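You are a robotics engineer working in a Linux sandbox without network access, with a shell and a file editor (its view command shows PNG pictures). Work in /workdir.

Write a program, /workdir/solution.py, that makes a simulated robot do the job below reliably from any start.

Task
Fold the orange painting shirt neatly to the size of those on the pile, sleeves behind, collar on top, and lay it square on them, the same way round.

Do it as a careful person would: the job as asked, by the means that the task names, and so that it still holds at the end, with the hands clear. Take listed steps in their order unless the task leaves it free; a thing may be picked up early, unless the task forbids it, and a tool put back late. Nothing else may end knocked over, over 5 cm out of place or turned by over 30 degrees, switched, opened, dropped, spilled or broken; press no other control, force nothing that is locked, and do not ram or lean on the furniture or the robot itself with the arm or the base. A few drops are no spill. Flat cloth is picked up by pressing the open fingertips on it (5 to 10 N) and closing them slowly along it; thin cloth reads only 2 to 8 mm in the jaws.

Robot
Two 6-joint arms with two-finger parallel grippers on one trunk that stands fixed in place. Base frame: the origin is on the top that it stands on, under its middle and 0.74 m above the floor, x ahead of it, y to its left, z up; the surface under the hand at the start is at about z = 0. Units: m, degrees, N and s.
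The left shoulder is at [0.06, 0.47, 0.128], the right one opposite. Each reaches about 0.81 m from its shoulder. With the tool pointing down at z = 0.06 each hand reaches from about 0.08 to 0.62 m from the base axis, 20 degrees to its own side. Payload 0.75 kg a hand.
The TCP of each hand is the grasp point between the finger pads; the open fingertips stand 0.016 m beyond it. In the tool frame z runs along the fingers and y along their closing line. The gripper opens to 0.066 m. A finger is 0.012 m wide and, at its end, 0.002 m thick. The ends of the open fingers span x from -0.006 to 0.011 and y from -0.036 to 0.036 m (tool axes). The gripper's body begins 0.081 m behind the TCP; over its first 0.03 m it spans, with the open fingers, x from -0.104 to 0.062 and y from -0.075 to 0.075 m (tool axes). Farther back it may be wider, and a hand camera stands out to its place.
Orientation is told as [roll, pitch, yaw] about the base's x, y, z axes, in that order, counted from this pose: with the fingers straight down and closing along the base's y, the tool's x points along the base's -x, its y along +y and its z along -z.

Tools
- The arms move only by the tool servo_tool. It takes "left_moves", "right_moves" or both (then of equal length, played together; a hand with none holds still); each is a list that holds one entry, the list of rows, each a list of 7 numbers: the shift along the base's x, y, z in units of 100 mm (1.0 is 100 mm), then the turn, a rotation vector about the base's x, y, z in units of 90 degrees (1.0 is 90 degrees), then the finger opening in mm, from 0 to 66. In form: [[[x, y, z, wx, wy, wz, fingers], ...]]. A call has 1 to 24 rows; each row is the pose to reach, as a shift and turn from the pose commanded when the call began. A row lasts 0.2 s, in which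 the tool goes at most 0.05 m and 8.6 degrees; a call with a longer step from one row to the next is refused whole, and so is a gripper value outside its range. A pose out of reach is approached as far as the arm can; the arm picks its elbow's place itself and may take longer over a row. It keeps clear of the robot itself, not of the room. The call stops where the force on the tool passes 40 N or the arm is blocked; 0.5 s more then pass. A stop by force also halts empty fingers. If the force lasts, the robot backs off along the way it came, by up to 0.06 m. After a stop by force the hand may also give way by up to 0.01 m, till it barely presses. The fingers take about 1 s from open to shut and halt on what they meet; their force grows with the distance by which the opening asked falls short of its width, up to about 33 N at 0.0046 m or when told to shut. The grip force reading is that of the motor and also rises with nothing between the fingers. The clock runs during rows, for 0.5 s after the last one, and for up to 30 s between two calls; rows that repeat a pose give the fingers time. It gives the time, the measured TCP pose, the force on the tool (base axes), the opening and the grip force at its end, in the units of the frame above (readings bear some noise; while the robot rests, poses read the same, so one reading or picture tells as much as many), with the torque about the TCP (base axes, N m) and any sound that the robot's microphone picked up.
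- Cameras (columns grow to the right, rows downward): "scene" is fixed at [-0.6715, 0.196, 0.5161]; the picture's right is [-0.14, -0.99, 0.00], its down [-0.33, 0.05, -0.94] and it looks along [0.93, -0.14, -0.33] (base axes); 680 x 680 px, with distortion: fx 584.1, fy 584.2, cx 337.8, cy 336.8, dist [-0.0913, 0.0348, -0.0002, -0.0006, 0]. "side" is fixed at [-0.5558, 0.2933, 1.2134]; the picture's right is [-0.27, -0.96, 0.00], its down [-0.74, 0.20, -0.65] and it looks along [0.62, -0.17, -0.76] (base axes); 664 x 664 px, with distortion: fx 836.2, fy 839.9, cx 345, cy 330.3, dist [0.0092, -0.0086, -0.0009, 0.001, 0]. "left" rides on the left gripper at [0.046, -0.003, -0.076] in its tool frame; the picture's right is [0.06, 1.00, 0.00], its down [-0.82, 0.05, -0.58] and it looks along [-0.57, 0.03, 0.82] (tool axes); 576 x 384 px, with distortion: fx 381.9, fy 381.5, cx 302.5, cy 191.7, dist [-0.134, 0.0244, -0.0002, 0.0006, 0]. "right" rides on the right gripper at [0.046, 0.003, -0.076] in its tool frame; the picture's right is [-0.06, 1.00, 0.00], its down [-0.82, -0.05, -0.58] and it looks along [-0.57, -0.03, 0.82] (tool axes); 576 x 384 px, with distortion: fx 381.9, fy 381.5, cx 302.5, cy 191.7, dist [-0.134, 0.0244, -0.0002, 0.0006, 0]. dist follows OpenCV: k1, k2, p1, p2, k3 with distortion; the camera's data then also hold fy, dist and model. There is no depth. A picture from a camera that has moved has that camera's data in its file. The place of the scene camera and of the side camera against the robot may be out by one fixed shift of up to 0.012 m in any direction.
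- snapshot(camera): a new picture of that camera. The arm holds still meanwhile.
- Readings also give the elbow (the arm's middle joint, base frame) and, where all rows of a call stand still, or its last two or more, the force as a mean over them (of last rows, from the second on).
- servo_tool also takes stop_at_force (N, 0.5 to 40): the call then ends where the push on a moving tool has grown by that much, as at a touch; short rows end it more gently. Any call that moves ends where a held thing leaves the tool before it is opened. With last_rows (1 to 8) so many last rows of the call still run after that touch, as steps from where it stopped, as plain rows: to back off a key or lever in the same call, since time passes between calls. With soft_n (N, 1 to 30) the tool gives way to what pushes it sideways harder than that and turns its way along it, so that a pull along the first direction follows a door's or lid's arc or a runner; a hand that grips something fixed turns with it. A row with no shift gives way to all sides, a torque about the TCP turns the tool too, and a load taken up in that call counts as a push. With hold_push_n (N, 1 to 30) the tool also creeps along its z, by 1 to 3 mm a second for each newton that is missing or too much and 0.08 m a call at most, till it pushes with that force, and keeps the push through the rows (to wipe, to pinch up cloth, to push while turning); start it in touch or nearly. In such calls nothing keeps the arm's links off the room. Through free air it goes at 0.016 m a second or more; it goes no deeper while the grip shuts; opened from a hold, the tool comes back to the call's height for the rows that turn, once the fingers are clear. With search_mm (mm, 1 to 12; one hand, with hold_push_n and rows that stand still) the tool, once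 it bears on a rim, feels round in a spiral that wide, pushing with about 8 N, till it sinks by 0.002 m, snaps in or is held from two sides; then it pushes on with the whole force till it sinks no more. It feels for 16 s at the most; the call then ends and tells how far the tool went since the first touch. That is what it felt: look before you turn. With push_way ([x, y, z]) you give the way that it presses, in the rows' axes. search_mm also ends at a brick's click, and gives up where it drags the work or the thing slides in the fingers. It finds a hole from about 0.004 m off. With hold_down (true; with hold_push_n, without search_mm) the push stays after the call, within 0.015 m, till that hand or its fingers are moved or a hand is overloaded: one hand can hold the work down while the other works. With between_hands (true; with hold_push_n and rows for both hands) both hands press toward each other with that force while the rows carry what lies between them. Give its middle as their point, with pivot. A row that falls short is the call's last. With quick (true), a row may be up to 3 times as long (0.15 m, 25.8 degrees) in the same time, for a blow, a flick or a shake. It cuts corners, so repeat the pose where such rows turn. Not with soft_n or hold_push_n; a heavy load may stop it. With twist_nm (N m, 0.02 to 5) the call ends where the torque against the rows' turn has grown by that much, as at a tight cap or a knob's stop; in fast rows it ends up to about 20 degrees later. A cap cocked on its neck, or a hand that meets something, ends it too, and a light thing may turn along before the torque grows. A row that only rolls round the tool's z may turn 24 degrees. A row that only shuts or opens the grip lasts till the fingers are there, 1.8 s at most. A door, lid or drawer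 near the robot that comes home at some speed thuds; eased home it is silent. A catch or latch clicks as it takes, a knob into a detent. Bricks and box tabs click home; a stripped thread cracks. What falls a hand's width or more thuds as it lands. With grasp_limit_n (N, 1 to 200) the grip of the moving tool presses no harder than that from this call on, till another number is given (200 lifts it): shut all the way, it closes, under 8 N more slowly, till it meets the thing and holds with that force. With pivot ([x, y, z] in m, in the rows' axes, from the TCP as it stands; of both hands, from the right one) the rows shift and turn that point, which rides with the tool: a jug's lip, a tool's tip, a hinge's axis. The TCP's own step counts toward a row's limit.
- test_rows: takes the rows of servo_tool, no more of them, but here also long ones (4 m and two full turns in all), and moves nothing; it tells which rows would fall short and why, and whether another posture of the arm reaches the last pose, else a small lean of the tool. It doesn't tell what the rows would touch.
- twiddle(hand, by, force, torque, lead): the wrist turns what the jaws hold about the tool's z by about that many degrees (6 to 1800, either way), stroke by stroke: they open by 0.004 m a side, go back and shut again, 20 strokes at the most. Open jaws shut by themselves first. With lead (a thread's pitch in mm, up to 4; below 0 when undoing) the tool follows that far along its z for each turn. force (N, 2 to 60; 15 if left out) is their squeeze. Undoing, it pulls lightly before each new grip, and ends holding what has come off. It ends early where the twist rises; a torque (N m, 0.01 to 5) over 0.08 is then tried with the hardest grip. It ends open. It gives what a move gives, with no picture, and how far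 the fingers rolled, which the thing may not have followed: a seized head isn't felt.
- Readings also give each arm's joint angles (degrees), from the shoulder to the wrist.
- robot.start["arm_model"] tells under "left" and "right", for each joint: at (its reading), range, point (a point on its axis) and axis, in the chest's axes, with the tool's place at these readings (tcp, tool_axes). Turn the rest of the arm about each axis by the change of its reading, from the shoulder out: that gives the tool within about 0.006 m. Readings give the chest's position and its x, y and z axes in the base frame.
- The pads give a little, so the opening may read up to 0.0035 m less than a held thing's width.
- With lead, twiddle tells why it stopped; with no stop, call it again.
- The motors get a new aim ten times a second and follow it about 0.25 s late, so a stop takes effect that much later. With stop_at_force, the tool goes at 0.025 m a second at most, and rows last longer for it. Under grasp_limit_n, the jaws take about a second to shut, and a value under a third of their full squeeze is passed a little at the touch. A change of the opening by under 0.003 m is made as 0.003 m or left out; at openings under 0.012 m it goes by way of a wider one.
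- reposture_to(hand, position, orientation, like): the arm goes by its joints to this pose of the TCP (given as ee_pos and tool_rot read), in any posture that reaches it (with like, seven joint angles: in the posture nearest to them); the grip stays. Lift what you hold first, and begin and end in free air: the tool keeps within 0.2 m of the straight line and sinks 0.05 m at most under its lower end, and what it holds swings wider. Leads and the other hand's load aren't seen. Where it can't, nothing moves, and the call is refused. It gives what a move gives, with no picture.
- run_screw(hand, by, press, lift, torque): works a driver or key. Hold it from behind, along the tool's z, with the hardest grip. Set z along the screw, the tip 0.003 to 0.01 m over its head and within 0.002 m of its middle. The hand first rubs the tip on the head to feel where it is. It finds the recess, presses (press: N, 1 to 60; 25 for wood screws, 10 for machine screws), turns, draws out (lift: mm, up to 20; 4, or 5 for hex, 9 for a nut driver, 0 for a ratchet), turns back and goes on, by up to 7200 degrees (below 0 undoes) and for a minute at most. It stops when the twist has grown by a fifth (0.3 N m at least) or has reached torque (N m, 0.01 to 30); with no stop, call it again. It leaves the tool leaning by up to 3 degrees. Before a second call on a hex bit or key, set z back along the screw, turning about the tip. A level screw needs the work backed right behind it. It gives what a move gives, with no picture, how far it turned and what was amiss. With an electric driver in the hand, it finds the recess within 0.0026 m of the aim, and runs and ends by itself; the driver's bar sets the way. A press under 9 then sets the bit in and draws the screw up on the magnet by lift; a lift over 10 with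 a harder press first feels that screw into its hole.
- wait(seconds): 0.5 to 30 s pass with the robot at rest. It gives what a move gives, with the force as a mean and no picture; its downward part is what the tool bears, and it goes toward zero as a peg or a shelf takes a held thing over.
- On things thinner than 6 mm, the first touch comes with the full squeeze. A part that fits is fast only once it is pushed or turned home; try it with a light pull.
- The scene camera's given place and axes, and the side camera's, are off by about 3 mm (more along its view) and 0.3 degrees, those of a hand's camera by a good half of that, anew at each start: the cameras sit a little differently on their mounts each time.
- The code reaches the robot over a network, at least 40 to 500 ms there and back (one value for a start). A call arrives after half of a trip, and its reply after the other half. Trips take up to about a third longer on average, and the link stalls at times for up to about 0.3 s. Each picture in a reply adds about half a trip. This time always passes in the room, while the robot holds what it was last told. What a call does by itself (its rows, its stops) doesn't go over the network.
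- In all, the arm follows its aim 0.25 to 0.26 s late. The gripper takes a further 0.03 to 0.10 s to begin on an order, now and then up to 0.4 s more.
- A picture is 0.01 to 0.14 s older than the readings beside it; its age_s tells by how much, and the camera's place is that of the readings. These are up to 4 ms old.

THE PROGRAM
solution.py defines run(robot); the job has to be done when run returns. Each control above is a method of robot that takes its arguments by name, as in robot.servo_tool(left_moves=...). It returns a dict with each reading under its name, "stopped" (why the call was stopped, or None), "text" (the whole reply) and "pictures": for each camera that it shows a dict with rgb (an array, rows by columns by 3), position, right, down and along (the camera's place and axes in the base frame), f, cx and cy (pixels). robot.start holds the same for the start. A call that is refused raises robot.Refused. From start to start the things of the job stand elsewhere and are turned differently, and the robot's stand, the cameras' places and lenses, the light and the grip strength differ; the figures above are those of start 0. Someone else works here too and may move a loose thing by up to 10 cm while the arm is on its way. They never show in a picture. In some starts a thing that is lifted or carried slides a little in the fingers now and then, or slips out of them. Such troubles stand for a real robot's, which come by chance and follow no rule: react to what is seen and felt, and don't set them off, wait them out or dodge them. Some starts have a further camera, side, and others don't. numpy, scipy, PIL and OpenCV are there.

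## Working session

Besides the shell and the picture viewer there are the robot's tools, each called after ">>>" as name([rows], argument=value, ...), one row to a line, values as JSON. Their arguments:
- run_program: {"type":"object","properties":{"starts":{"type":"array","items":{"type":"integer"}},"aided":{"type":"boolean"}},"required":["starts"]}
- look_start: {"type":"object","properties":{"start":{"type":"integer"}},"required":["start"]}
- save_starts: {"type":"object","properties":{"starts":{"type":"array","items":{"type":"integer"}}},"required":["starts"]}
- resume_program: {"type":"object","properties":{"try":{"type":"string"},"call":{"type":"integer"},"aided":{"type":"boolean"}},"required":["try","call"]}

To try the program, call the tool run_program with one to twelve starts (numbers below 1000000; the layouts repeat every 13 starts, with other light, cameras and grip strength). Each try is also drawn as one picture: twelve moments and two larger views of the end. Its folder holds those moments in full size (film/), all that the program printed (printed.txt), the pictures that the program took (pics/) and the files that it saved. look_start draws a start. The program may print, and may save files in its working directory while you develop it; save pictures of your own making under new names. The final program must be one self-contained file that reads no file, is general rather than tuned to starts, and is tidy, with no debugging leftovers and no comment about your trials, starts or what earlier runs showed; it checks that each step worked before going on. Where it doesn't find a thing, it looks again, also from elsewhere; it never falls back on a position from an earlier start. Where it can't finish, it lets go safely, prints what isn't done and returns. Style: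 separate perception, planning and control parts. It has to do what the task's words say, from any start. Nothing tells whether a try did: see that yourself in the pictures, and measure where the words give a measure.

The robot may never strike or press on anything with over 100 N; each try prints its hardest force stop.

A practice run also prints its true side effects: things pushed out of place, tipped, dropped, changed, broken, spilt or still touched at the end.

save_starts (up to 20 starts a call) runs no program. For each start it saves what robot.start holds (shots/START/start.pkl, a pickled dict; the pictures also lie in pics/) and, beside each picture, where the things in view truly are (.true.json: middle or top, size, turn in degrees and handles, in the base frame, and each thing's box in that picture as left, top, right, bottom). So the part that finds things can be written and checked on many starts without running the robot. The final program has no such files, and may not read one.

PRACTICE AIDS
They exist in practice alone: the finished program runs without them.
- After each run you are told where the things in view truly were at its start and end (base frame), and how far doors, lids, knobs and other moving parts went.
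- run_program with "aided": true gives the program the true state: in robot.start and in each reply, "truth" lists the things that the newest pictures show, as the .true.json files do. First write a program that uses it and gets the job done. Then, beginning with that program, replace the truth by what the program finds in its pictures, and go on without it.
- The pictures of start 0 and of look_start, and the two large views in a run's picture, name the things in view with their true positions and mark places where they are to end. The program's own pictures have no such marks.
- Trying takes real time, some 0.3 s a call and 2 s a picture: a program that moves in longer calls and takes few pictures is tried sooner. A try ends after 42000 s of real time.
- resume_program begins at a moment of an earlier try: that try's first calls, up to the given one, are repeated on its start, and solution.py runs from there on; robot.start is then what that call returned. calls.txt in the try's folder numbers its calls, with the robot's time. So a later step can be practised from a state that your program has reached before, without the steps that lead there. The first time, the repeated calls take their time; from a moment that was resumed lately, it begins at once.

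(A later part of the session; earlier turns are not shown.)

```bash
cd /workdir && cat src/25_moves.py
```

```text
# ======================================================================================
# Planning: what to do with the cloth
# ======================================================================================

HOVER, LOW = 0.075, 0.012
LONGEST_HANG = 0.51
BITE = 0.028
SIDE_GRIPS = np.array([CUFF_TOP - [0.002, BITE / 2], HEM_CORNER + [0.016, -BITE / 2]])
LAY_SWEEP = 0.07
IRONING = 0.03


class Move:
    """Joint tracks that come down on the first waypoint, pinch there, let go at the last and draw back."""

    def __init__(self, room, hands, waypoints, opening, outcome, parting=0.03, wipe=(0, 0)):
        def displaced(rows, shift, rise):
            return rows + np.r_[shift, rise, 0, 0, 0]

        first, last = waypoints[0], waypoints[-1]
        approach = trace([displaced(first, (0, 0), HOVER), displaced(first, (0, 0), 0.004)])
        carry = trace([first, displaced(first, (0, 0), 0.012), *waypoints[1:]])[1:]
        wiping = [displaced(last, wipe, 0.003)] if norm(wipe) else []
        rows = np.concatenate([approach, carry, trace([last, *wiping, displaced(last, wipe, HOVER)])[1:]])
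        self.pinch, self.release, self.count = len(approach) - 1, len(approach) + len(carry) - 1, len(rows)
        self.opening, self.parting, self.outcome, self.ends = 1000 * opening, 1000 * parting, outcome, last[:, :2]
        self.tracks, self.cost = plan_strokes({hand: Stroke(rows[:, i]) for i, hand in enumerate(hands)}, room,
                                              {hand: PARKED for hand in HANDS if hand not in hands})


def first_possible(plan, options, most):
    """The plan for the first of the options that the arms can follow, or None."""
    for option in itertools.islice(options, most):
        try:
            return plan(*option)
        except Trouble:
            continue
    return None


def awkwardness(hand, tips):
    """Roughly how far (m) places of the fingertips lie outside the hand's easy reach."""
    offset, height = tips[..., :2] - SHOULDER[hand][:2], tips[..., 2]
    radius = norm(offset)
    past_middle = np.clip(0.1 - SIDE[hand] * tips[..., 1], 0, 0.1) / 0.1
    return (np.maximum(np.hypot(radius, height - 0.08) - 0.66, 0) + np.maximum(0.21 + 0.2 * height - radius, 0)
            + past_middle * np.maximum(0.1 - 0.1 * height - 0.1 * SIDE[hand] * tips[..., 1] - tips[..., 0], 0))


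def best_spots(bench, angles, body, marks, visits):
    """Frames on the table, the best first, in which a body of cloth lies free, its marks can be pinched and the
    hands reach the places that they visit; all these are given in the frame."""
    origins = lattice([0.0, -0.14], [0.54, 0.5], 0.02).reshape(-1, 2) * [1, bench.side]
    origins, angles = np.repeat(origins, len(angles), 0), np.tile(angles, len(origins))
    frames = Frame(origins[:, None], angles[:, None])
    inside = [point for point in lattice(body.min(0) + 0.03, body.max(0), 0.06).reshape(-1, 2)
              if cv2.pointPolygonTest(np.float32(body), point, False) > 0]
    body, marks = frames.to_table(np.vstack([around(body, 0.05), inside])), frames.to_table(marks)
    intrusion = np.maximum(0.012 - bench.clearance(body), 0)
    cost = 4 * np.maximum(0.01 - bench.on_table(body), 0).mean(1)
    cost += 3 * intrusion.max(1) + 20 * intrusion[:, -len(inside):].max(1)
    cost += (2 * np.maximum(0.025 - bench.on_table(marks), 0) + np.maximum(0.045 - bench.clearance(marks), 0)).sum(1)
    for hand, places in visits.items():
        tips = at_height(frames.to_table(places[:, :2]), places[:, 2])
        cost += awkwardness(hand, tips).sum(1) + 0.1 * ((norm(tips - SHOULDER[hand]) - 0.45) ** 2).mean(1)
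        cost += 8 * np.maximum(tips[..., 0].max(1) + 0.045 - bench.walls[1], 0)
    while True:
        best = np.argmin(cost)
        yield Frame(origins[best], angles[best])
        cost[norm(origins - origins[best]) + 0.2 * np.abs(angles - angles[best]) < 0.05] = np.inf


def laying_path(ends, depths, way, sweep, floor=0.0):
    """Places (moment by hand) that lay hanging cloth down along a way, so that the hands end at these points.

    depths tells how much cloth hangs under each hand; its lower end is first swept along so that it trails.
    """
    depths = np.asarray(depths, float)
    stages = [(-0.03, sweep), (0.02, 0.8 * sweep), (0.4 * depths.min(), 0), (depths.min() - LOW, 0),
              (depths.max() - LOW, 0)]
    places = [at_height(ends - way * (np.maximum(depths - laid, 0) + lag + 0.008)[:, None],
                        floor + np.maximum(depths - laid, LOW)) for laid, lag in dict.fromkeys(stages)]
    places[0][:, :2] = places[1][:, :2] - 0.02 * way
    return np.array(places + [at_height(ends, floor + LOW)])


def lift_and_lay(starts, yaw, twist, laying, firmness):
    """Waypoints that lift cloth from the starts, turn it by the twist on the way and follow the laying path."""
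    tops = laying[0]
    middle, arms = starts.mean(0), (starts - starts.mean(0))[:, :2]
    waypoints = [waypoint(starts, yaw, 3)]
    for travel, rise in ((0.05, 0.3), (0.35, 0.7), (0.7, 0.95)):
        tilt = rise * (tops[:, 2] - tops[:, 2].mean())
        spread = np.sqrt(np.maximum(norm(arms) ** 2 - tilt ** 2, 0))[:, None] * heading(bearing(arms) + travel * twist)
        centre = middle + np.array([travel, travel, rise]) * (tops.mean(0) - middle)
        waypoints.append(waypoint(centre + at_height(spread, tilt), yaw + travel * twist, firmness))
    return waypoints + [waypoint(places, yaw + twist, firmness) for places in laying]


def plan_drawing_out(bench, room, sight, corners, inward):
    """One hand lifts the shirt by the first of these corners that it reaches and lays it down at full length,
    with that corner toward the pile (inward) or away from it."""
    def plan(hand, corner):
        length = LONGEST_HANG if hand == bench.folder else LONGEST_HANG / 2
        body = box([0.02 - length, -0.08], [0, 0.08])
        laying = laying_path(np.zeros((1, 2)), [length], np.array([1.0, 0]), 0.05, floor=0.008)
        visits = {OTHER[hand]: np.array([[0 if inward else 0.08 - length, 0, 0]]), hand: laying[[0, 2, -1], 0]}
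        angles = bench.side * np.radians(np.arange(70, 111, 10) - 180 * inward)
        spot = next(best_spots(bench, angles, body, np.array([[0, 0], [0.03 - length, 0]]), visits))
        grip = sight.grip_at(corner)
        waypoints = lift_and_lay(at_height(grip.origin[None], 0.004), grip.angle, 0,
                                 at_height(spot.to_table(laying[..., :2]), laying[..., 2]), 0)
        waypoints[0][:, 5] = 0.5
        return Move(room, [hand], waypoints, 0.036, spot.to_table(body), parting=0.04)

    return first_possible(plan, itertools.product((bench.folder, bench.stacker), corners[:4]), 8)


def plan_two_handed_lay(bench, room, starts, ends, body, way, angles, marks, opening):
    """Folder and stacker lift the cloth at the starts and lay it down where there is room. Their ends, the body of
    the cloth, the way of laying it and the marks that are to be pinched next are given in the cloth's frame."""
    hands = [bench.folder, bench.stacker]
    laying = laying_path(ends, ends @ way - (body @ way).min(), way, LAY_SWEEP)
    visits = {hand: np.vstack([laying[[0, 2, -1], i], at_height(marks[i], 0)]) for i, hand in enumerate(hands)}
    yaw = bearing(starts[0] - starts[1])

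    def plan(spot):
        places = at_height(spot.to_table(laying[..., :2]), laying[..., 2])
        before, after = wrap(np.array([yaw, bearing(places[-1, 0] - places[-1, 1])]) - bench.side * np.pi / 2)
        waypoints = lift_and_lay(at_height(starts, 0), yaw, after - before, places, 0.12)
        return Move(room, hands, waypoints, opening, spot.to_table(body))

    return first_possible(plan, zip(best_spots(bench, angles, body, np.vstack(marks), visits)), 4)


def within_reach(bench, grips):
    """Whether the folder can take the first of two points while the stacker takes the second."""
    strain = max(awkwardness(hand, at_height(grip, 0)) for hand, grip in zip((bench.folder, bench.stacker), grips))
    return strain < 0.1 and bench.side * unit(grips[0] - grips[1])[1] > -0.35 and bench.on_table(grips).min() > 0.012


def plan_stretching(bench, room, sight, head):
    """Both hands lift a drawn-out shirt by its head and its tail, so that it falls open, and lay it down."""
    tails = sight.ranked_corners(lambda corners: norm(corners - head))
    heads = sight.ranked_corners(lambda corners: norm(corners - tails[0]) - 0.5 * norm(corners - head))
    options = [np.array([sight.grip_at(end).origin for end in (heads[0], tail)]) for tail in tails[:2]]
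    options = [grips[np.argsort(-bench.side * grips[:, 1])] for grips in options if norm(grips[0] - grips[1]) > 0.33]

    def plan(grips):
        half = min(norm(grips[0] - grips[1]) + 0.02, 0.48) / 2
        ends = np.array([[half, 0], [-half, 0]])
        moves = []
        for sign in (1, -1):
            body = np.vstack([1.08 * ends, [[0.12 - half, -0.3 * sign], [half - 0.12, -0.26 * sign]]])
            marks = [body[[2]] * 0.95, ends[[1]] + [0, 0.02 * sign]]
            angles = np.radians(90 * bench.side + sign * np.arange(-7.5, 31, 7.5))
            moves.append(plan_two_handed_lay(bench, room, grips, ends, body, np.array([0, sign]), angles, marks, 0.034))
        if not any(moves):
            raise Trouble("no room to lay the shirt")
        return min(filter(None, moves), key=lambda move: move.cost - 20 * min(bench.on_table(move.outcome).min(), 0))

    return first_possible(plan, zip(grips for grips in options if within_reach(bench, grips)), 2)


def side_grips(sight, lie, sign):
    """Where to pinch the sleeve and the hem corner of one side of a spread shirt: on the table, and in the pattern.

    A sleeve that hangs over the table's rim is taken farther in.
    """
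    def place(pattern_point):
        return lie.place(np.asarray(pattern_point) * [1, sign])

    grips, held = [], SIDE_GRIPS.copy()
    for i, (corner, outward, inward) in enumerate(((CUFF_TOP, [0, 1], [0.2, -1]), (HEM_CORNER, [-1, 1], [0, -1]))):
        expected = place(corner)
        if sight.bench.on_table(expected) < 0.006:
            line = held[i] + np.linspace(0, 0.1, 21)[:, None] * inward
            held[i] = line[np.argmax(np.minimum(sight.bench.on_table(place(line)), 0.02))]
            grips.append(place(held[i]))
            continue
        found = sight.corner_near(expected, unit(place(corner + outward) - expected))
        grip = found + place(held[i]) - expected
        grips.append(grip if read_map(sight.depth, grip) > 0.005 else sight.grip_at(found).origin)
    return np.array(grips), held


def plan_spreading(bench, room, grips, held=SIDE_GRIPS):
    """Both hands lift the shirt by the sleeve and the hem corner of one side and lay it flat toward the robot,
    with its collar away from the pile."""
    if not within_reach(bench, grips):
        return None
    slack = max(norm(held[0] - held[1]) - norm(grips[0] - grips[1]) - 0.04, 0)
    ends = (held - [[0, BITE / 2], [-slack, BITE / 2]]) * [1, bench.side]
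    marks = [np.vstack([CUFF_TOP * [[1, 0.95], [1, -0.95]], NAPE * 0.95]),
             np.vstack([HEM_CORNER * [[1, 0.9], [1, -0.9]], [[-0.01, 0.06], [-0.01, -0.06]]])]
    return plan_two_handed_lay(bench, room, grips, ends, PATTERN, np.array([0, bench.side]),
                               bench.side * np.radians(np.arange(70, 131, 5)), marks, BITE + 0.004)


class Unfolding:
    """Chooses the moves that work a crumpled shirt open.

    Whatever the shirt hangs by, a corner of it comes lowest. Hung by that corner in turn and then stretched between
    both ends, it falls open so far that a sleeve and the hem corner of the same side show. By these it is laid flat.
    """

    def __init__(self, bench, room):
        self.bench, self.room = bench, room
        self.chance = np.random.default_rng(0)
        self.stage, self.released, self.relays = "opened", np.zeros((0, 2)), 0

    def offers(self, sight, lie):
        """Moves (or None where one is out of reach) with the stages that they lead to, the most promising first."""
        bench, room = self.bench, self.room
        if lie.misfit(sight) < 0.02:
            near = np.sign(lie.frame.ahead[1])
            self.relays += not sight.shows_print()
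            for sign in (-near, near) if sight.shows_print() or self.relays % 3 == 0 else (near, -near):
                yield "opened", plan_spreading(bench, room, *side_grips(sight, lie, sign))
        flanks = [flank for flank in find_flanks(sight)[:3] if flank.doubt < (0.04 if self.stage == "opened" else 0.028)]
        for flank in flanks:
            grips = np.array([sight.grip_at(corner).origin for corner in (flank.cuff, flank.hem)])
            if flank.doubt < flanks[0].doubt + 0.006:
                yield "opened", plan_spreading(bench, room, grips)
        if flanks:
            yield "hung by a corner", plan_drawing_out(bench, room, sight, [flanks[0].cuff], False)
        if self.stage == "hung by a corner":
            yield "opened", plan_stretching(bench, room, sight, self.released[0])
        if self.stage != "opened":
            tails = sight.ranked_corners(lambda corners: norm(corners - self.released[0]))
            inward = bench.side * (self.released[0] - tails[0])[1] > 0
            yield "hung by a corner", plan_drawing_out(bench, room, sight, tails, inward)
        yield "hung", plan_drawing_out(bench, room, sight, sight.ranked_corners(self.freshness), False)

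    def freshness(self, corners):
        """How far corners stick out; those just let go of count less, lest the same pleats be pinched again."""
        stale = (norm(corners[:, None] - self.released) < 0.07).any(1)
        return norm(corners - corners.mean(0)) - stale + self.chance.uniform(0, 0.05 * len(self.released), len(corners))

    def choose(self, sight, lie):
        for stage, move in self.offers(sight, lie):
            if move:
                return stage, move
        raise Trouble("the shirt is out of reach")

    def note(self, stage, move):
        self.stage, self.released = stage, move.ends


def side_fold(lie, sign, width):
    """The line about which one side is folded in. The strip tapers, so that its hem end hides under the rest."""
    ends = lie.place(np.array([[0, width / 2 - 0.008 + FOLD_LOSS], [0.42, width / 2 + 0.002 + FOLD_LOSS]]) * [1, sign])
    return Frame(ends.mean(0), bearing(ends[1] - ends[0]) + sign * np.pi / 2)


def folding_path(grips, fold, gathered, yaw, landing, lean=0.0):
    """Waypoints that carry pinched points over a fold line, low enough to leave the rest of the cloth lying."""
    reach = fold.beyond(grips) - gathered
    return [waypoint(at_height(grips - (travel * reach)[:, None] * fold.ahead, rise * reach + lift), yaw, firmness,
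                     lean * (1 - travel))
            for travel, rise, lift, firmness in ((0, 0, 0, 3), (0.5, 0.5, 0.014, 1), (1, 0.8, 0.012, 1),
                                                 (1.5, 0.5, 0.004 + landing, 1), (2, 0, landing, 3))]


def plan_side_fold(bench, room, sight, lie, sign, fold):
    grips, _ = side_grips(sight, lie, sign)
    waypoints = folding_path(grips, fold, BITE / 2, fold.angle + np.pi / 2, np.array([0.018, 0.014]))
    outcome = np.where(fold.beyond(lie.place(PATTERN))[:, None] > 0, fold.origin, lie.place(PATTERN))
    return Move(room, [bench.folder, bench.stacker], waypoints, BITE + 0.004, outcome, 0.022, -IRONING * fold.ahead)
```

```bash
cd /workdir && cat src/30_control.py src/40_job.py
```

```text
# ======================================================================================
# Control: moving the arms, pinching and letting go
# ======================================================================================

OPEN = 66.0
JOINT_FRICTION = np.radians([0.1, 0.42, 0.42, 0.15, 0.15, 0.1])
# Sag of each joint by the lever of the elbow, of the wrist and of the tool (radians per metre).
JOINT_SAG = np.radians([[0, 0, 0], [1.22, 1.63, 1.5], [0, 1.55, 0.6], [0, 0, 2.4], [0, 0, 1.5], [0, 0, 0]])


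def sag(hand, q):
    """How far the soft joints give under the arm's weight."""
    def heights(q):
        elbow, tcp, axes = arm_chain(hand, q)
        tool = TOOL_LENGTH * axes[..., 2, 2]
        return np.stack([elbow[..., 2], tcp[..., 2] - tool, tool], -1)

    levers = (heights(q[..., None, :] + 1e-4 * np.eye(6)) - heights(q)[..., None, :]) / 1e-4
    return -(JOINT_SAG * levers).sum(-1)


class Arms:
    """Both arms, driven by true joint angles: reading errors, sag and friction are made up for here."""

    def __init__(self, robot):
        self.robot = robot
        self.reply = robot.start
        self.room = Room()
        self.errors = {hand: np.zeros(9) for hand in HANDS}
        self.opening = {hand: OPEN for hand in HANDS}
        self.posture, self.order, self.drift = {}, {}, {}
        for hand in HANDS:
            self.catch_up(hand)

    def read_joints(self, hand):
        axes = Rotation.from_euler("xyz", self.reply[f"{hand}_tool_rot"], degrees=True).as_matrix() @ TOOL_DOWN
        return joints_for(hand, np.array(self.reply[f"{hand}_ee_pos"]), axes)[0]

    def catch_up(self, hand):
        """Take the arm's aim from its readings, as at the start or after a call that was cut short."""
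        q = self.read_joints(hand)
        self.posture[hand] = q + self.errors[hand][:6]
        self.order[hand] = tool_pose(hand, q - sag(hand, q))
        self.drift[hand] = np.zeros(6)

    def set_errors(self, errors):
        for hand in HANDS:
            self.posture[hand] = self.posture[hand] + (errors[hand] - self.errors[hand])[:6]
        self.errors = errors

    def tip(self, hand, measured=False):
        """The lower edge of the fingertips, as aimed at or as measured."""
        q = self.read_joints(hand) + self.errors[hand][:6] if measured else self.posture[hand]
        tcp, axes = tool_pose(hand, q)
        return tcp - tcp_at(np.zeros(3), axes)

    def holds(self, hand):
        return self.opening[hand] == 0 and self.reply[f"{hand}_grip_width"] > 0.0007

    def view(self, camera):
        view = View(self.robot.snapshot(camera=camera)["pictures"][camera])
        if camera in HANDS:
            view.ride_on(camera, self.read_joints(camera))
            view.correct(self.errors[camera])
        return view

    def orders_for(self, hand, track):
        """The poses to ask for so that the arm truly follows the track."""
        aims, before = [], self.posture[hand]
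        for q in track:
            self.drift[hand] = np.clip(self.drift[hand] + (q - before) / np.radians(0.6), -1, 1)
            aims.append(q + JOINT_FRICTION * self.drift[hand])
            before = q
        return tool_pose(hand, np.array(aims) - sag(hand, track) - self.errors[hand][:6])

    def play(self, tracks, openings=None, quick=False):
        """Follow tracks of joint angles, a row each; rows that are too long for one step are split."""
        count = len(next(iter(tracks.values())))
        tracks = {hand: np.vstack([self.posture[hand], track]) for hand, track in tracks.items()}
        longest, widest = (0.135, np.radians(23.5)) if quick else (0.0425, np.radians(7.2))
        parts = np.ones(count)
        for hand, track in tracks.items():
            tcp, axes = tool_pose(hand, track)
            parts = np.max([parts, norm(np.diff(tcp, axis=0)) / longest,
                            norm(turn_between(axes[:-1], axes[1:])) / widest], 0)
        times = np.concatenate([i + np.arange(1, n + 1) / n for i, n in enumerate(np.ceil(parts).astype(int))])
        grips = {hand: np.broadcast_to((openings or {}).get(hand, self.opening[hand]), count) for hand in tracks}
        for chunk in np.array_split(times, np.ceil(len(times) / 24)):
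            self.send({hand: np.stack([np.interp(chunk, np.arange(count + 1), joint) for joint in track.T], -1)
                       for hand, track in tracks.items()},
                      {hand: grips[hand][np.ceil(chunk - 1e-9).astype(int) - 1] for hand in tracks}, quick)

    def send(self, tracks, openings, quick):
        moves = {}
        for hand, track in tracks.items():
            tcp, axes = self.orders_for(hand, track)
            origin, origin_axes = self.order[hand]
            steps = norm(np.diff(np.vstack([origin, tcp]), axis=0))
            turns = norm(turn_between(np.concatenate([[origin_axes], axes[:-1]]), axes))
            quick = bool(quick or steps.max() > 0.0498 or turns.max() > np.radians(8.5))
            moves[f"{hand}_moves"] = [np.column_stack(
                [10 * (tcp - origin), turn_between(origin_axes, axes) / (np.pi / 2), openings[hand]]).tolist()]
            self.posture[hand], self.order[hand] = track[-1], (tcp[-1], axes[-1])
            self.opening[hand] = float(openings[hand][-1])
        self.servo(list(tracks), **moves, **({"quick": True} if quick else {}))
        if any(self.opening[hand] == 0 and not self.holds(hand) for hand in tracks):
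            raise Trouble("the cloth slipped out of the fingers")

    def servo(self, hands, **arguments):
        try:
            self.reply = self.robot.servo_tool(**arguments)
            astray = any(norm(self.tip(hand, True) - self.tip(hand)) > 0.035 for hand in hands)
            fault = self.reply["stopped"] or ((astray or "out of reach" in self.reply["text"]) and "it fell short")
        except self.robot.Refused as refusal:
            fault = str(refusal)
        if fault:
            for hand in hands:
                self.catch_up(hand)
            raise Trouble(f"a move was cut short ({fault})")

    def go(self, postures, openings=None):
        """Move through free air."""
        fixed = [hand for hand in HANDS if self.opening[hand] == 0 and hand not in postures]
        rows = free_route(self.posture, {**self.posture, **postures}, self.room, fixed)
        moving = [hand for hand in HANDS if hand in postures or np.abs(rows[hand] - self.posture[hand]).max() > 1e-6]
        self.play({hand: np.vstack([rows[hand], rows[hand][-1]]) for hand in moving}, openings, quick=True)

    def take_up(self, postures, opening=OPEN):
        """Go to these postures with empty hands; an arm that has none is parked."""
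        goal = {hand: np.r_[PARKED[:5], self.posture[hand][5]] for hand in HANDS}
        goal = {hand: q for hand, q in goal.items()
                if np.abs(q - self.posture[hand]).max() > 1e-3 or self.opening[hand] != OPEN}
        if goal or postures:
            self.go({**goal, **postures}, {hand: opening if hand in postures else OPEN for hand in HANDS})

    def anchor(self, hand):
        """Tell the robot the hand's order outright, since presses and stops shift it by amounts known only roughly."""
        tcp, axes = self.order[hand]
        try:
            self.reply = self.robot.reposture_to(
                hand=hand, position=tcp.tolist(), like=self.reply[f"{hand}_joint angles"],
                orientation=Rotation.from_matrix(axes @ TOOL_DOWN).as_euler("xyz", degrees=True).tolist())
        except self.robot.Refused:
            self.catch_up(hand)

    def pinch(self, hands, push):
        """Press the open fingertips on the cloth with this force (N) and shut them."""
        heights = {hand: self.tip(hand, True)[2] for hand in hands}
        moves = {f"{hand}_moves": [[[0] * 6 + [self.opening[hand]]] * 8 + [[0] * 7]] for hand in hands}
        self.opening.update(dict.fromkeys(hands, 0.0))
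        self.servo(hands, **moves, hold_push_n=push, push_way=[0, 0, -1])
        for hand in hands:
            tcp, axes = self.order[hand]
            self.order[hand] = tcp + (self.tip(hand, True)[2] - heights[hand] - 0.001) * UP, axes

    def carry_out(self, move, push):
        """Pinch the cloth, carry it along the move's tracks, let go and draw back. False if a pinch missed."""
        def play(rows, openings):
            self.play({hand: track[rows] for hand, track in move.tracks.items()}, dict.fromkeys(move.tracks, openings))

        self.take_up({hand: track[0] for hand, track in move.tracks.items()}, move.opening)
        for hand in move.tracks:
            self.anchor(hand)
        play(np.r_[1:move.pinch + 1], move.opening)
        self.pinch(list(move.tracks), push)
        if not all(self.holds(hand) for hand in move.tracks):
            play(np.r_[move.pinch:-1:-1], move.opening)
            return False
        rows = np.r_[move.pinch + 1:move.release + 1, move.release, move.release:move.count]
        play(rows, np.where(np.arange(len(rows)) <= move.release - move.pinch, 0, move.parting))
        return True

    def lead(self, hand, places):
        """Move one hand's fingertips on from where they are, through these places."""
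        stroke = Stroke(trace([waypoint(np.array([place]), 0, 0) for place in [self.tip(hand), *places]])[:, 0])
        tracks, _ = plan_strokes({hand: stroke}, self.room, self.posture)
        self.play({hand: tracks[hand][1:]})

    def open(self, hands, opening):
        self.play({hand: self.posture[hand][None] for hand in hands}, dict.fromkeys(hands, opening))


# ======================================================================================
# The job: look, act and check, step by step
# ======================================================================================


class Job:
    def __init__(self, robot):
        self.arms = Arms(robot)
        self.bench = None
        self.cameras = {hand: self.arms.view(hand) for hand in HANDS}
        self.lookouts = {hand: Lookouts(view, self.arms.room) for hand, view in self.cameras.items()}
        self.expected, self.misses = None, 0

    def view_of(self, points, used, hands=HANDS):
        """A picture of as many of the points as one camera can see, from another posture than those used."""
        points = points.reshape(-1, 3)
        points = points[::len(points) // 300 + 1]
        offers = {hand: self.lookouts[hand].best(points, self.arms.posture[hand], used.get(hand, [])) for hand in hands}
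        hand = max(offers, key=lambda hand: offers[hand][0])
        used.setdefault(hand, []).append(offers[hand][1])
        self.arms.take_up({hand: offers[hand][1]})
        return self.arms.view(hand)

    def search_pile(self):
        used = {}
        for spot in ([0.22, 0.25], [0.22, 0.25], [0.1, 0.2], [0.35, 0.3], [0.3, 0.1], [0.35, 0.45]):
            for hand in HANDS:
                area = np.multiply(spot, [1, SIDE[hand]]) + lattice([-0.2, -0.17], [0.2, 0.17], 0.03)
                pile = find_pile([self.view_of(at_height(area, 0), used, [hand])], USUAL_PILE_HEIGHT)
                if pile:
                    return pile
        raise Trouble("the pile of folded shirts was not found")

    def calibrate(self):
        """Find the errors of the arms' readings on the pile's print; gives the views taken and the print's place."""
        for seed in range(4):
            flower = at_height(self.search_pile().frame.origin, USUAL_PILE_HEIGHT)
            postures = [calibration_postures(self.cameras[hand], flower, self.arms.room, seed) for hand in HANDS]
            views = []
            for pair in zip(*postures):
                self.arms.take_up(dict(zip(HANDS, pair)))
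                views += [self.arms.view(hand) for hand in HANDS]
            errors, flower, agreeing = fit_joint_errors(views, flower)
            if all(sum(view.hand == hand for view in agreeing) >= 6 - (seed > 0) for hand in HANDS):
                self.arms.set_errors(errors)
                return agreeing, flower
        raise Trouble("the views of the pile do not agree")

    def settle_in(self):
        """Get to know the arms, the pile and the table."""
        views, flower = self.calibrate()
        for x, hand in itertools.product((-0.1, 0.5), HANDS):
            area = np.array([x, 0.2 * SIDE[hand]]) + lattice([-0.18, -0.08], [0.18, 0.08], 0.02)
            views.append(self.view_of(at_height(area, 0), {}, [hand]))
        self.bench = Bench(find_pile(views, flower[2], flower[:2]) or self.search_pile(), find_table_ends(views))
        self.arms.room = Room(*self.bench.walls)
        self.expected = box([0.05, 0], [0.35, 0.35 * self.bench.side])

    def check_pile(self):
        """Look whether the pile has moved. False if its top is not to be seen."""
        pile, used = self.bench.pile, {}
        for margin in (0.02, 0.08, 0.14):
            points = at_height(MAP_XY[polygon_mask(pile.corners(margin))], pile.height)
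            chest = find_chest(self.view_of(points, used, [self.bench.stacker]), pile.height, pile.frame.origin)
            if chest:
                pile.frame = chest
                return True
        return False

    def look(self, height=0.004):
        """The whole silhouette of the shirt."""
        self.check_pile()
        sight, used = Sight(self.bench, height), {}
        wanted = (depth_inside(polygon_mask(hull(self.expected))) > -0.02) & sight.ground
        for _ in range(7):
            sight.add(self.view_of(at_height(MAP_XY[wanted], height), used))
            wanted = sight.gaps()
            if wanted.sum() < 25:
                break
        if sight.cloth is None:
            raise Trouble("the shirt was not found")
        self.expected = sight.outline
        return sight

    def act(self, move):
        """Carry out a move. False if a pinch missed, which leaves the cloth as it lay; the next one presses harder."""
        done = self.arms.carry_out(move, min(7 + 3 * self.misses, 13))
        self.misses = 0 if done else self.misses + 1
        if done:
            self.expected = move.outcome
        return done

    def let_go(self):
        """Put down what the hands still hold on the free half of the table, and lift them clear."""
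        arms = self.arms
        holding = [hand for hand in HANDS if arms.holds(hand)]
        for hand in sorted(HANDS, key=lambda hand: (hand in holding, self.bench and hand == self.bench.folder)):
            try:
                if hand in holding and arms.opening[OTHER[hand]] > 0 and arms.tip(hand)[2] > 0.2:
                    arms.go({OTHER[hand]: PARKED})
                    spot = np.array([0.25, self.bench.side * (0.28 if hand == self.bench.folder else 0.15)])
                    arms.lead(hand, [at_height(spot * [1, 0.2], arms.tip(hand)[2]), at_height(spot, 0.05)])
                arms.open([hand], max(arms.opening[hand], 30))
                if arms.tip(hand)[2] < 0.12:
                    arms.lead(hand, [at_height(arms.tip(hand), 0.13)])
            except Trouble:
                arms.open([hand], OPEN)

    def spread(self):
        """Work the shirt open until it lies flat on its front; gives its silhouette and how it lies."""
        unfolding = Unfolding(self.bench, self.arms.room)
        for _ in range(20):
            sight = self.look()
            lie = fit_flat(sight)
            if is_flat(sight, lie) and not sight.shows_print():
                return sight, lie
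            stage, move = unfolding.choose(sight, lie)
            if self.act(move):
                unfolding.note(stage, move)
        raise Trouble("the shirt would not lie flat")
```

```bash
cd /workdir && cat src/14_shirt.py
```

```text
# ======================================================================================
# Perception: the shirt
# ======================================================================================

# The flat pattern: along from the middle of the hem toward the collar, and across.
HEM_CORNER, ARMPIT, CUFF_LOW, CUFF_TOP, SHOULDER_SEAM, COLLAR_TIP, NAPE = np.array(
    [[0, 0.155], [0.256, 0.157], [0.244, 0.197], [0.33, 0.251], [0.395, 0.136], [0.44, 0.052], [0.427, 0]])
HALF_PATTERN = np.array([HEM_CORNER, ARMPIT, CUFF_LOW, CUFF_TOP, SHOULDER_SEAM, [0.428, 0.064], COLLAR_TIP,
                         [0.429, 0.035]])
PATTERN = np.vstack([HALF_PATTERN, NAPE, HALF_PATTERN[::-1] * [1, -1]])
PATTERN_RIM = around(PATTERN, 0.02)
PATTERN_DEPTH = depth_inside(polygon_mask(PATTERN)) - CELL / 2
# The rounded edge of a fold lies this far inside the line about which the cloth is mirrored.
FOLD_LOSS = 0.006


class Sight:
    """The shirt's silhouette on a level plane, each cell from the camera that sees it best."""

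    def __init__(self, bench, height):
        self.bench, self.height = bench, height
        self.views = []
        self.rgb = np.zeros(MAP_SHAPE + (3,), np.uint8)
        self.quality = np.zeros(MAP_SHAPE)
        self.ground = (bench.on_table(MAP_XY) > 0.004) & (bench.clearance(MAP_XY) > 0.004)
        self.cloth = self.depth = self.outline = self.petals = self.unknown = self.leeway = self.rim = None

    def add(self, view):
        points = at_height(MAP_XY, self.height)
        rgb = view.sample(points)
        robot = morph(~(is_orange(rgb) | is_blue(rgb)) & (rgb.max(-1) < 88), cv2.MORPH_OPEN, 3)
        clear = (view.sample(points, clear_of_fingers(view)) == 255) & ~morph(robot, cv2.MORPH_DILATE, 3)
        quality = (clear & ~self.bench.pile.shadow(view, self.height)) * unit(view.position - points)[..., 2]
        better = (quality > np.maximum(self.quality, 0.5)) & self.ground
        self.rgb[better], self.quality[better] = rgb[better], quality[better]
        self.views.append(view)
        self.trace_cloth()

    def trace_cloth(self):
        blue = is_blue(self.rgb)
        parts = blobs(morph(morph(is_orange(self.rgb) | blue, cv2.MORPH_CLOSE, 2), cv2.MORPH_OPEN, 1), 150)
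        parts = [part for part in parts if blue[part].mean() < 0.5]
        if parts:
            self.cloth = ndimage.binary_fill_holes(parts[0])
            self.depth, self.outline = depth_inside(self.cloth), outline(self.cloth)
            self.petals = morph(blue, cv2.MORPH_OPEN, 2) & polygon_mask(hull(self.outline))
            self.unknown = ((self.quality == 0) | (depth_inside(self.petals) > -0.042)) & ~self.cloth
            may_hide = self.depth > np.where(self.bench.on_table(MAP_XY) > 0.004, -0.025, -0.1)
            self.leeway = depth_inside(self.cloth | (self.unknown & may_hide))
            rim = self.outline[::3]
            known = read_map(depth_inside(self.unknown), rim) < -0.006
            self.rim = rim[known] if known.sum() > 10 else rim

    def gaps(self):
        """The cells that have still to be looked at."""
        wanted = (self.quality < 0.8) & self.ground & (self.bench.clearance(MAP_XY) > 0.02)
        if self.cloth is not None:
            wanted &= (self.depth > -0.012) & ((self.depth < 0.02) | (self.quality == 0))
        return morph(wanted, cv2.MORPH_OPEN, 2)

    def shows_print(self):
        return self.petals.sum() > 120

    def corners(self):
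        """The points of the outline that stick out: their indices, and how sharp they are (0.5 if square)."""
        window = disc(14).astype(np.float32)
        filled = cv2.filter2D(self.cloth.astype(np.float32), -1, window / window.sum())
        sharpness = ndimage.gaussian_filter1d(1 - 2 * read_map(filled, self.outline), 1.5, mode="wrap")
        peaks = (sharpness == ndimage.maximum_filter1d(sharpness, 21, mode="wrap")) & (sharpness > 0.08)
        peaks[np.argmax(sharpness)] = True
        return np.nonzero(peaks)[0], sharpness[peaks]

    def ranked_corners(self, merit):
        """The corners, those first that are sharp and of high merit (a function of their places, in metres)."""
        indices, sharpness = self.corners()
        corners = self.outline[indices]
        return corners[np.argsort(-merit(corners) - 0.06 * sharpness)]

    def stitches(self):
        """For each point of the outline, how clearly (0 to 1) the dark line of a hem runs along it."""
        rim = ndimage.gaussian_filter1d(self.outline, 2, axis=0, mode="wrap")
        inward = across(unit(ndimage.gaussian_filter1d(self.outline, 3, axis=0, order=1, mode="wrap")))
        points = rim[:, None] + np.linspace(0.006, 0.022, 17)[:, None] * inward[:, None]
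        shade = ndimage.gaussian_filter1d(read_map(np.log(self.rgb[..., 0] + 5.0), points), 3, axis=0, mode="wrap")
        groove = np.minimum(shade[:, :-8], shade[:, 8:]) - shade[:, 4:-4]
        return np.clip((groove.max(1) - 0.02) / 0.05, 0, 1)

    def grip_at(self, corner):
        """Where to pinch a corner: a frame just inside it that heads out of the cloth."""
        middle = MAP_XY[self.cloth & (norm(MAP_XY - corner) < 0.03)].mean(0)
        return Frame(middle, bearing(corner - middle))

    def corner_near(self, expected, outward):
        """The point of the silhouette that stands for a corner expected there."""
        return self.outline[np.argmax((self.outline - expected) @ outward - 0.5 * norm(self.outline - expected))]


class Lie:
    """How the shirt lies: the pattern's frame, its stretch and shear, and the lines (frames that head out of
    the cloth) about which parts of it are folded over."""

    def __init__(self, frame, folds=(), strain=(0, 0, 0)):
        self.frame, self.folds, self.strain = frame, list(folds), np.asarray(strain, float)
        self.warp = np.array([[1 + strain[0], 0], [strain[2], 1 + strain[1]]])

    def place(self, pattern_points):
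        """Where points of the pattern would lie without the folds."""
        return self.frame.to_table(np.asarray(pattern_points) @ self.warp)

    def in_pattern(self, xy):
        return self.frame.to_local(xy) @ np.linalg.inv(self.warp)

    def flat_depth(self, xy):
        return read_map(PATTERN_DEPTH, self.in_pattern(xy))

    def depth(self, xy):
        """How far points lie inside the silhouette that the shirt has if it lies so."""
        depth = np.max([self.flat_depth(xy)] + [self.flat_depth(fold.mirror(xy)) for fold in self.folds], 0)
        for fold in self.folds:
            depth = np.minimum(depth, -fold.beyond(xy) - FOLD_LOSS)
        return depth

    def lack(self, sight, pattern_points=PATTERN_RIM):
        """How far points of the pattern fall outside the cloth that is seen."""
        xy = self.place(pattern_points)
        for fold in self.folds:
            beyond = fold.beyond(xy)
            xy = xy - (beyond + np.maximum(np.abs(beyond), FOLD_LOSS))[..., None] * fold.ahead
        return np.maximum(-read_map(sight.leeway, xy), 0)

    def misfit(self, sight, stride=1):
        """The mean distance between the two silhouettes."""
        return sum(np.minimum(np.abs(misses), 0.03).mean(-1)
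                   for misses in (self.depth(sight.rim[::2 * stride]), self.lack(sight, PATTERN_RIM[::stride])))

    def refined(self, sight):
        """The lie near this one that fits the silhouette best."""
        def varied(change):
            folds = [Frame(fold.to_table([shift, 0]), fold.angle + 4 * swing)
                     for fold, (shift, swing) in zip(self.folds, change[6:].reshape(-1, 2))]
            return Lie(Frame(self.frame.origin + change[:2], self.frame.angle + 4 * change[2]), folds, 4 * change[3:6])

        def residuals(change):
            lie = varied(change)
            misses = np.r_[lie.depth(sight.rim), lie.lack(sight)]
            return np.r_[misses / np.hypot(1, misses / 0.005) ** 0.7, [0.8, 0.8, 0.3] * lie.strain, 0.2 * change]

        start = np.r_[0, 0, 0, self.strain / 4, np.zeros(2 * len(self.folds))]
        return varied(least_squares(residuals, start, x_scale=0.01, max_nfev=30).x)


class Flank:
    """A guess at one side of the shirt: two corners of the outline as its hem corner and the top of its cuff.

    sign tells on which side of the pattern it lies; the doubt is small if the cloth between and beside the corners
    is shaped and stitched as a side seam and a sleeve are.
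    """

    def __init__(self, sight, stitches, hem, cuff, sign, hem_sharpness):
        def stray(anchor, pattern_anchor, *stations):
            line = np.concatenate([np.linspace(a, b, 8) for a, b in zip(stations, stations[1:])])
            points = Frame(anchor, angle + swings[:, None]).to_table((line - pattern_anchor) * [1, sign])
            return np.minimum(np.abs(read_map(sight.depth, points)), 0.03).mean(1)

        def stitched(index, first, last):
            return stitches.take(index + sign * np.arange(first, last), mode="wrap").mean()

        self.hem, self.cuff, self.sign = sight.outline[hem], sight.outline[cuff], sign
        chord, swings = (CUFF_TOP - HEM_CORNER) * [1, sign], np.radians(np.arange(-30, 31, 3))
        angle = bearing(self.cuff - self.hem) - bearing(chord)
        seam = stray(self.hem, HEM_CORNER, HEM_CORNER, ARMPIT - [0.04, 0]) + 0.01 * np.abs(swings)
        sleeve = (stray(self.cuff, CUFF_TOP, CUFF_TOP, CUFF_LOW, ARMPIT, ARMPIT - [0.04, 0])
                  + stray(self.cuff, CUFF_TOP, CUFF_TOP, SHOULDER_SEAM) + 0.02 * np.abs(swings))
        self.body = Frame(self.hem, angle + swings[np.argmin(seam)])
        self.sleeve = Frame(self.cuff, angle + swings[np.argmin(sleeve)])
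        self.doubt = (seam.min() + sleeve.min() + 0.15 * abs(norm(self.cuff - self.hem) - 0.335)
                      + 0.01 * (1 - stitched(cuff, 3, 33)) + 0.006 * stitched(cuff, -50, -5)
                      + 0.009 * stitched(hem, -90, -5) + 0.02 * max(0.4 - hem_sharpness, 0))


def find_flanks(sight):
    """All guesses at a side of the shirt, the likeliest first."""
    stitches, corners = sight.stitches(), list(zip(*sight.corners()))
    return sorted((Flank(sight, stitches, hem, cuff, sign, sharpness)
                   for (hem, sharpness), (cuff, _), sign in itertools.product(corners, corners, (1, -1))
                   if 0.24 < norm(sight.outline[hem] - sight.outline[cuff]) < 0.39), key=lambda flank: flank.doubt)


def fit_flat(sight):
    """The flat lie that explains the silhouette best."""
    angles = np.radians(np.arange(0, 360, 5))
    origins = Frame(MAP_XY[sight.cloth].mean(0), angles).to_table([-0.22, 0])
    misfits = Lie(Frame(origins[:, None], angles[:, None])).misfit(sight)
    return min((Lie(Frame(origins[i], angles[i])).refined(sight) for i in np.argsort(misfits)[:4]),
               key=lambda lie: lie.misfit(sight))


def is_flat(sight, lie):
    """Whether the unfolded parts of the shirt lie as the pattern does, but for their outermost corners."""
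    core = PATTERN_RIM[np.abs(PATTERN_RIM[:, 1]) < 0.11]
    return (lie.misfit(sight) < 0.008 and lie.lack(sight, core).max() < 0.018 and lie.lack(sight).max() < 0.045
            and abs(lie.strain[2]) < 0.1)
```

```bash
cd /workdir && cat src/10_seeing.py src/12_bench.py
```

```text
# ======================================================================================
# Perception: colours, the map of the table and the calibration of the arms
# ======================================================================================

CELL = 0.002
MAP_ORIGIN = np.array([-0.26, -0.66])
MAP_SHAPE = (490, 660)
MAP_XY = MAP_ORIGIN + CELL * np.stack(np.indices(MAP_SHAPE), -1)


def to_cells(xy):
    return (np.asarray(xy)[..., :2] - MAP_ORIGIN) / CELL


def read_map(layer, xy):
    cells = to_cells(xy)
    return ndimage.map_coordinates(layer, cells.reshape(-1, 2).T, order=1, mode="nearest").reshape(cells.shape[:-1])


def polygon_mask(polygon):
    mask = np.zeros(MAP_SHAPE, np.uint8)
    cv2.fillPoly(mask, [np.rint(to_cells(polygon)[:, ::-1] * 8).astype(np.int32)], 1, shift=3)
    return mask > 0


def depth_inside(mask):
    """How far each cell lies inside the mask; below zero outside it."""
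    inside = cv2.distanceTransform(mask.astype(np.uint8), cv2.DIST_L2, 5)
    outside = cv2.distanceTransform((~mask).astype(np.uint8), cv2.DIST_L2, 5)
    return CELL * np.where(mask, inside - 0.5, 0.5 - outside)


def disc(radius):
    return cv2.getStructuringElement(cv2.MORPH_ELLIPSE, (2 * radius + 1, 2 * radius + 1))


def morph(mask, operation, radius):
    return cv2.morphologyEx(mask.astype(np.uint8), operation, disc(radius)) > 0


def blobs(mask, least):
    """The connected parts of a mask that have at least so many cells, the largest first."""
    _, labels, stats, _ = cv2.connectedComponentsWithStats(mask.astype(np.uint8))
    sizes = stats[1:, cv2.CC_STAT_AREA]
    return [labels == i + 1 for i in np.argsort(-sizes) if sizes[i] >= least]


def outline(mask):
    contours, _ = cv2.findContours(mask.astype(np.uint8), cv2.RETR_EXTERNAL, cv2.CHAIN_APPROX_NONE)
    return MAP_ORIGIN + CELL * max(contours, key=len)[:, 0, ::-1]


def hull(points):
    """The convex hull, counter-clockwise."""
    return cv2.convexHull(np.float32(points))[:, 0].astype(float)


def box(low, high):
    return np.array([[low[0], low[1]], [high[0], low[1]], [high[0], high[1]], [low[0], high[1]]])


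def lattice(low, high, step):
    return np.stack(np.meshgrid(*[np.arange(a, b + step / 2, step) for a, b in zip(low, high)], indexing="ij"), -1)


def around(polygon, step):
    """Points all round a polygon, at most step apart."""
    return np.concatenate([np.linspace(a, b, int(np.ceil(norm(b - a) / step)), endpoint=False)
                           for a, b in zip(polygon, np.roll(polygon, -1, 0))])


def is_orange(rgb):
    hue, saturation, value = cv2.split(cv2.cvtColor(rgb, cv2.COLOR_RGB2HSV))
    return ((hue < 14) | (hue > 176)) & (saturation > 88) & (value > 42)


def is_blue(rgb):
    red, green, blue = cv2.split(rgb.astype(np.float32))
    return (blue > 1.36 * green + 6) & (blue > 1.15 * red) & (blue > 70)


def clear_of_fingers(view):
    """Where the picture is not covered by the open fingers of its own hand (255), with a rim of zeros."""
    mask = np.zeros(view.rgb.shape[:2], np.uint8)
    mask[3:-3, 3:-3] = 255
    if view.hand:
        for finger in ([(0, 124), (184, 85), (190, 130), (92, 384), (0, 384)],
                       [(576, 145), (428, 100), (417, 144), (494, 384), (576, 384)]):
            corners = np.array(finger)
            if view.hand == "right":
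                corners[:, 0] = 606 - corners[:, 0]
                corners[corners[:, 0] == 30] += (-30, 9)
            cv2.fillPoly(mask, [corners.astype(np.int32)], 0)
    return mask


def find_flower(view, height, near=None):
    """The middle of the largest whole flower print on the plane at that height, or None."""
    rgb = view.sample(at_height(MAP_XY, height))
    for petals in blobs(is_blue(rgb), 300):
        heart = ndimage.binary_fill_holes(petals) & ~petals
        warmth = np.clip(rgb[..., 0].astype(float) - rgb[..., 2], 0, None)[heart]
        if petals.sum() > 3500 or (warmth > 40).sum() < 12:
            continue
        middle = np.average(MAP_XY[heart], axis=0, weights=warmth)
        if norm(middle - MAP_XY[petals].mean(0)) < 0.012 and (near is None or norm(middle - near) < 0.16):
            return middle
    return None


def print_marks(views, flower):
    """Three marks on the pile's print, and their pixels in each hand view that shows it."""
    half, step = 85, 0.001
    offsets = step * (np.stack(np.indices((2 * half + 1, 2 * half + 1))[::-1], -1) - half)
    patches = []
    for view in views:
        middle = find_flower(view, flower[2], flower[:2])
        if middle is not None:
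            points = at_height(middle + offsets, flower[2])
            shade = cv2.GaussianBlur(np.log(view.sample(points)[..., 1].astype(np.float32) + 5), (0, 0), 1.5)
            clear = (view.sample(points, clear_of_fingers(view)) == 255).astype(np.uint8)
            patches.append((unit(view.position - flower)[2] + clear[30:-30, 30:-30].mean(), view, middle, shade, clear))
    marks = np.array([[0, 0], [45, 0], [0, 45]])
    sightings = []
    if patches:
        template = max(patches, key=lambda patch: patch[0])[3][half - 44:half + 45, half - 44:half + 45].copy()
    for _, view, middle, shade, clear in patches:
        warp = np.float32([[1, 0, half - 44], [0, 1, half - 44]])
        try:
            match, warp = cv2.findTransformECC(template, shade, warp, cv2.MOTION_AFFINE, (3, 60, 1e-5), clear, 3)
        except cv2.error:
            continue
        if match > 0.9:
            found = (marks + 44) @ warp[:, :2].T + warp[:, 2] - half
            sightings.append((view, view.project(at_height(middle + step * found, flower[2]))))
    return at_height(step * marks, 0), sightings


def fit_joint_errors(views, flower):
    """The errors of the joint readings that make all views of the pile's print agree.

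    Gives the errors by hand, the print's place, and the views that agree with it.
    """
    spread = np.radians([1.0, 0.8, 0.6, 2.5, 2.0, 3.0, 0.15, 0.15, 0.15])
    values = np.zeros(27)

    def errors_of(values):
        return {"left": values[:9] * spread, "right": values[9:18] * spread}

    def misses(values):
        errors, shifts = errors_of(values), values[18:].reshape(3, 3)
        points = flower + 0.05 * shifts[0] + marks + 0.004 * shifts * [[0], [1], [1]]
        for view, _ in sightings:
            view.correct(errors[view.hand])
        return np.array([view.project(points) - pixels for view, pixels in sightings])

    def residuals(values):
        miss = misses(values)
        return np.r_[miss[:, 0].ravel() / 0.6, (miss[:, 1:] - miss[:, :1]).ravel() / 0.5, values]

    for _ in range(2):
        marks, sightings = print_marks(views, flower)
        if len(sightings) < 4:
            return errors_of(values), flower, []
        values[18:] = 0
        values = least_squares(residuals, values, max_nfev=6).x
        values = least_squares(residuals, values, loss="cauchy", f_scale=3, max_nfev=25).x
        agreeing = [view for (view, _), miss in zip(sightings, misses(values)) if norm(miss[0]) < 2.5]
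        flower = flower + 0.05 * values[18:21]
        for view in views:
            view.correct(errors_of(values)[view.hand])
    return errors_of(values), flower, agreeing


# ======================================================================================
# Perception: the pile and the table
# ======================================================================================

USUAL_PILE_HEIGHT = 0.036
FLOWER_TO_COLLAR = 0.173
ROUND_CORNER = 0.008
TABLE_HALF_WIDTH = 0.55


def find_chest(view, height, near=None):
    """The frame of a folded shirt's top (from its flower toward its collar), or None."""
    flower = find_flower(view, height, near)
    if flower is None:
        return None
    angles = np.radians(np.arange(0, 360, 2.5))
    rings = at_height(flower + np.arange(0.028, 0.042, 0.001)[:, None, None] * heading(angles), height)
    if view.sample(rings, clear_of_fingers(view)).min() < 255:
        return None
    petal = np.angle(-(view.sample(rings)[..., 1] * np.exp(8j * angles)).sum()) / 8
    frames = [Frame(flower, wrap(petal + i * np.pi / 4)) for i in range(8)]
    shoulders = lattice([0.075, -0.065], [0.14, 0.065], 0.005)
    shares = [is_orange(view.sample(at_height(frame.to_table(shoulders), height))).mean() for frame in frames]
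    return frames[np.argmax(shares)] if max(shares) > 0.85 else None


def measure_top(view, chest, height):
    """How far a folded shirt reaches behind its flower and how wide it is; None unless it is seen whole."""
    local = lattice([-0.12, -0.15], [0.22, 0.15], CELL)
    points = at_height(chest.to_table(local), height)
    cloth = blobs(is_orange(view.sample(points)), 1)[0]
    clear = view.sample(points, clear_of_fingers(view)) == 255
    if not ndimage.binary_erosion(clear, iterations=2)[cloth].all():
        return None
    width = CELL * np.median(cloth[np.abs(local[:, 0, 0] - 0.1) < 0.03].sum(1))
    return ROUND_CORNER - np.percentile(local[cloth][:, 0], 0.3), width


class Pile:
    """The folded shirts. Their frame lies at the top one's flower and heads toward its collar."""

    def __init__(self, frame, height, tail, width):
        self.frame, self.height, self.tail, self.width = frame, height, tail, width
        self.length = tail + FLOWER_TO_COLLAR

    def corners(self, margin=0.0):
        half = self.width / 2 + margin
        return self.frame.to_table(box([-self.tail - margin, -half], [FLOWER_TO_COLLAR + margin, half]))

    def distance(self, xy):
        middle = [(FLOWER_TO_COLLAR - self.tail) / 2, 0]
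        excess = np.abs(self.frame.to_local(xy) - middle) - [self.length / 2, self.width / 2]
        return norm(np.maximum(excess, 0)) + np.minimum(excess.max(-1), 0)

    def shadow(self, view, height):
        """The cells of the plane at that height which the pile covers or hides from the camera."""
        corners, camera = self.corners(0.014), view.position
        cast = camera[:2] + (corners - camera[:2]) * (camera[2] - height) / (camera[2] - self.height)
        return polygon_mask(hull(np.vstack([corners, cast])))


def find_pile(views, height, near=None):
    """The pile, placed by the view that looks most steeply down on it, or None."""
    found = []
    for view in views:
        chest = find_chest(view, height, near)
        size = chest and measure_top(view, chest, height)
        if size and 0.02 < size[0] < 0.1 and 0.14 < size[1] < 0.25:
            found.append((unit(view.position - at_height(chest.origin, height))[2], chest, size))
    if not found:
        return None
    _, chest, _ = max(found, key=lambda entry: entry[0])
    return Pile(chest, height, *np.percentile([size for _, _, size in found], 25, axis=0))


def find_table_ends(views):
    """The x of the table's back and front ends, each with whether a wall may stand there."""
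    steps, counts, falls = (np.zeros(MAP_SHAPE[0]) for _ in range(3))
    points, rows = at_height(MAP_XY, 0), MAP_XY[:, 0, 0]
    for view in views:
        rgb = view.sample(points)
        usable = (view.sample(points, clear_of_fingers(view)) == 255) & ~is_orange(rgb)
        usable &= (unit(view.position - points)[..., 2] > 0.5) & (np.abs(MAP_XY[..., 1]) < 0.4)
        usable = morph(usable, cv2.MORPH_ERODE, 10)
        shade = cv2.blur(np.log(rgb.mean(-1) + 8), (9, 1))
        steps += (usable & (np.ptp([np.roll(shade, i, 0) for i in range(-3, 4)], axis=0) > 0.1)).sum(1)
        falls += (usable & (np.abs(np.roll(shade, 8, 0) - np.roll(shade, -8, 0)) > 0.5)).sum(1)
        counts += usable.sum(1)
    steps, falls = steps / (counts + 10), falls / (counts + 10)
    ends = []
    for outward in (np.nonzero(rows < -0.02)[0][::-1], np.nonzero(rows > 0.3)[0]):
        edge = outward[steps[outward] > 0.6]
        if len(edge):
            edge = edge[np.abs(edge - edge[0]) <= 8]
            ends.append((rows[edge].mean(), falls[edge].mean() < 0.5))
        else:
            ends.append((rows[[outward[0], *outward[counts[outward] > 30]][-1]], True))
    return ends


class Bench:
    """The table with the pile. The folder is the hand on the free half, the stacker the one beside the pile."""

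    def __init__(self, pile, ends):
        self.pile = pile
        (self.back, wall_behind), (self.front, wall_ahead) = ends
        self.walls = self.back - (0 if wall_behind else 0.2), self.front + (0 if wall_ahead else 0.25)
        self.folder = "left" if pile.corners().mean(0)[1] < 0 else "right"
        self.stacker = OTHER[self.folder]
        self.side = SIDE[self.folder]

    def on_table(self, xy):
        """How far points lie inside the table's rim."""
        x, y = np.moveaxis(xy, -1, 0)
        return np.minimum(np.minimum(x - self.back, self.front - x), TABLE_HALF_WIDTH - np.abs(y))

    def clearance(self, xy):
        """How far points are from what stands on the table or beside it."""
        return np.min([norm(xy) - MAST_FOOT, self.pile.distance(xy) - 0.012,
                       xy[..., 0] - self.walls[0], self.walls[1] - xy[..., 0],
                       *[norm(xy - SHOULDER[hand][:2]) - ARM_FOOT for hand in HANDS]], 0)
```

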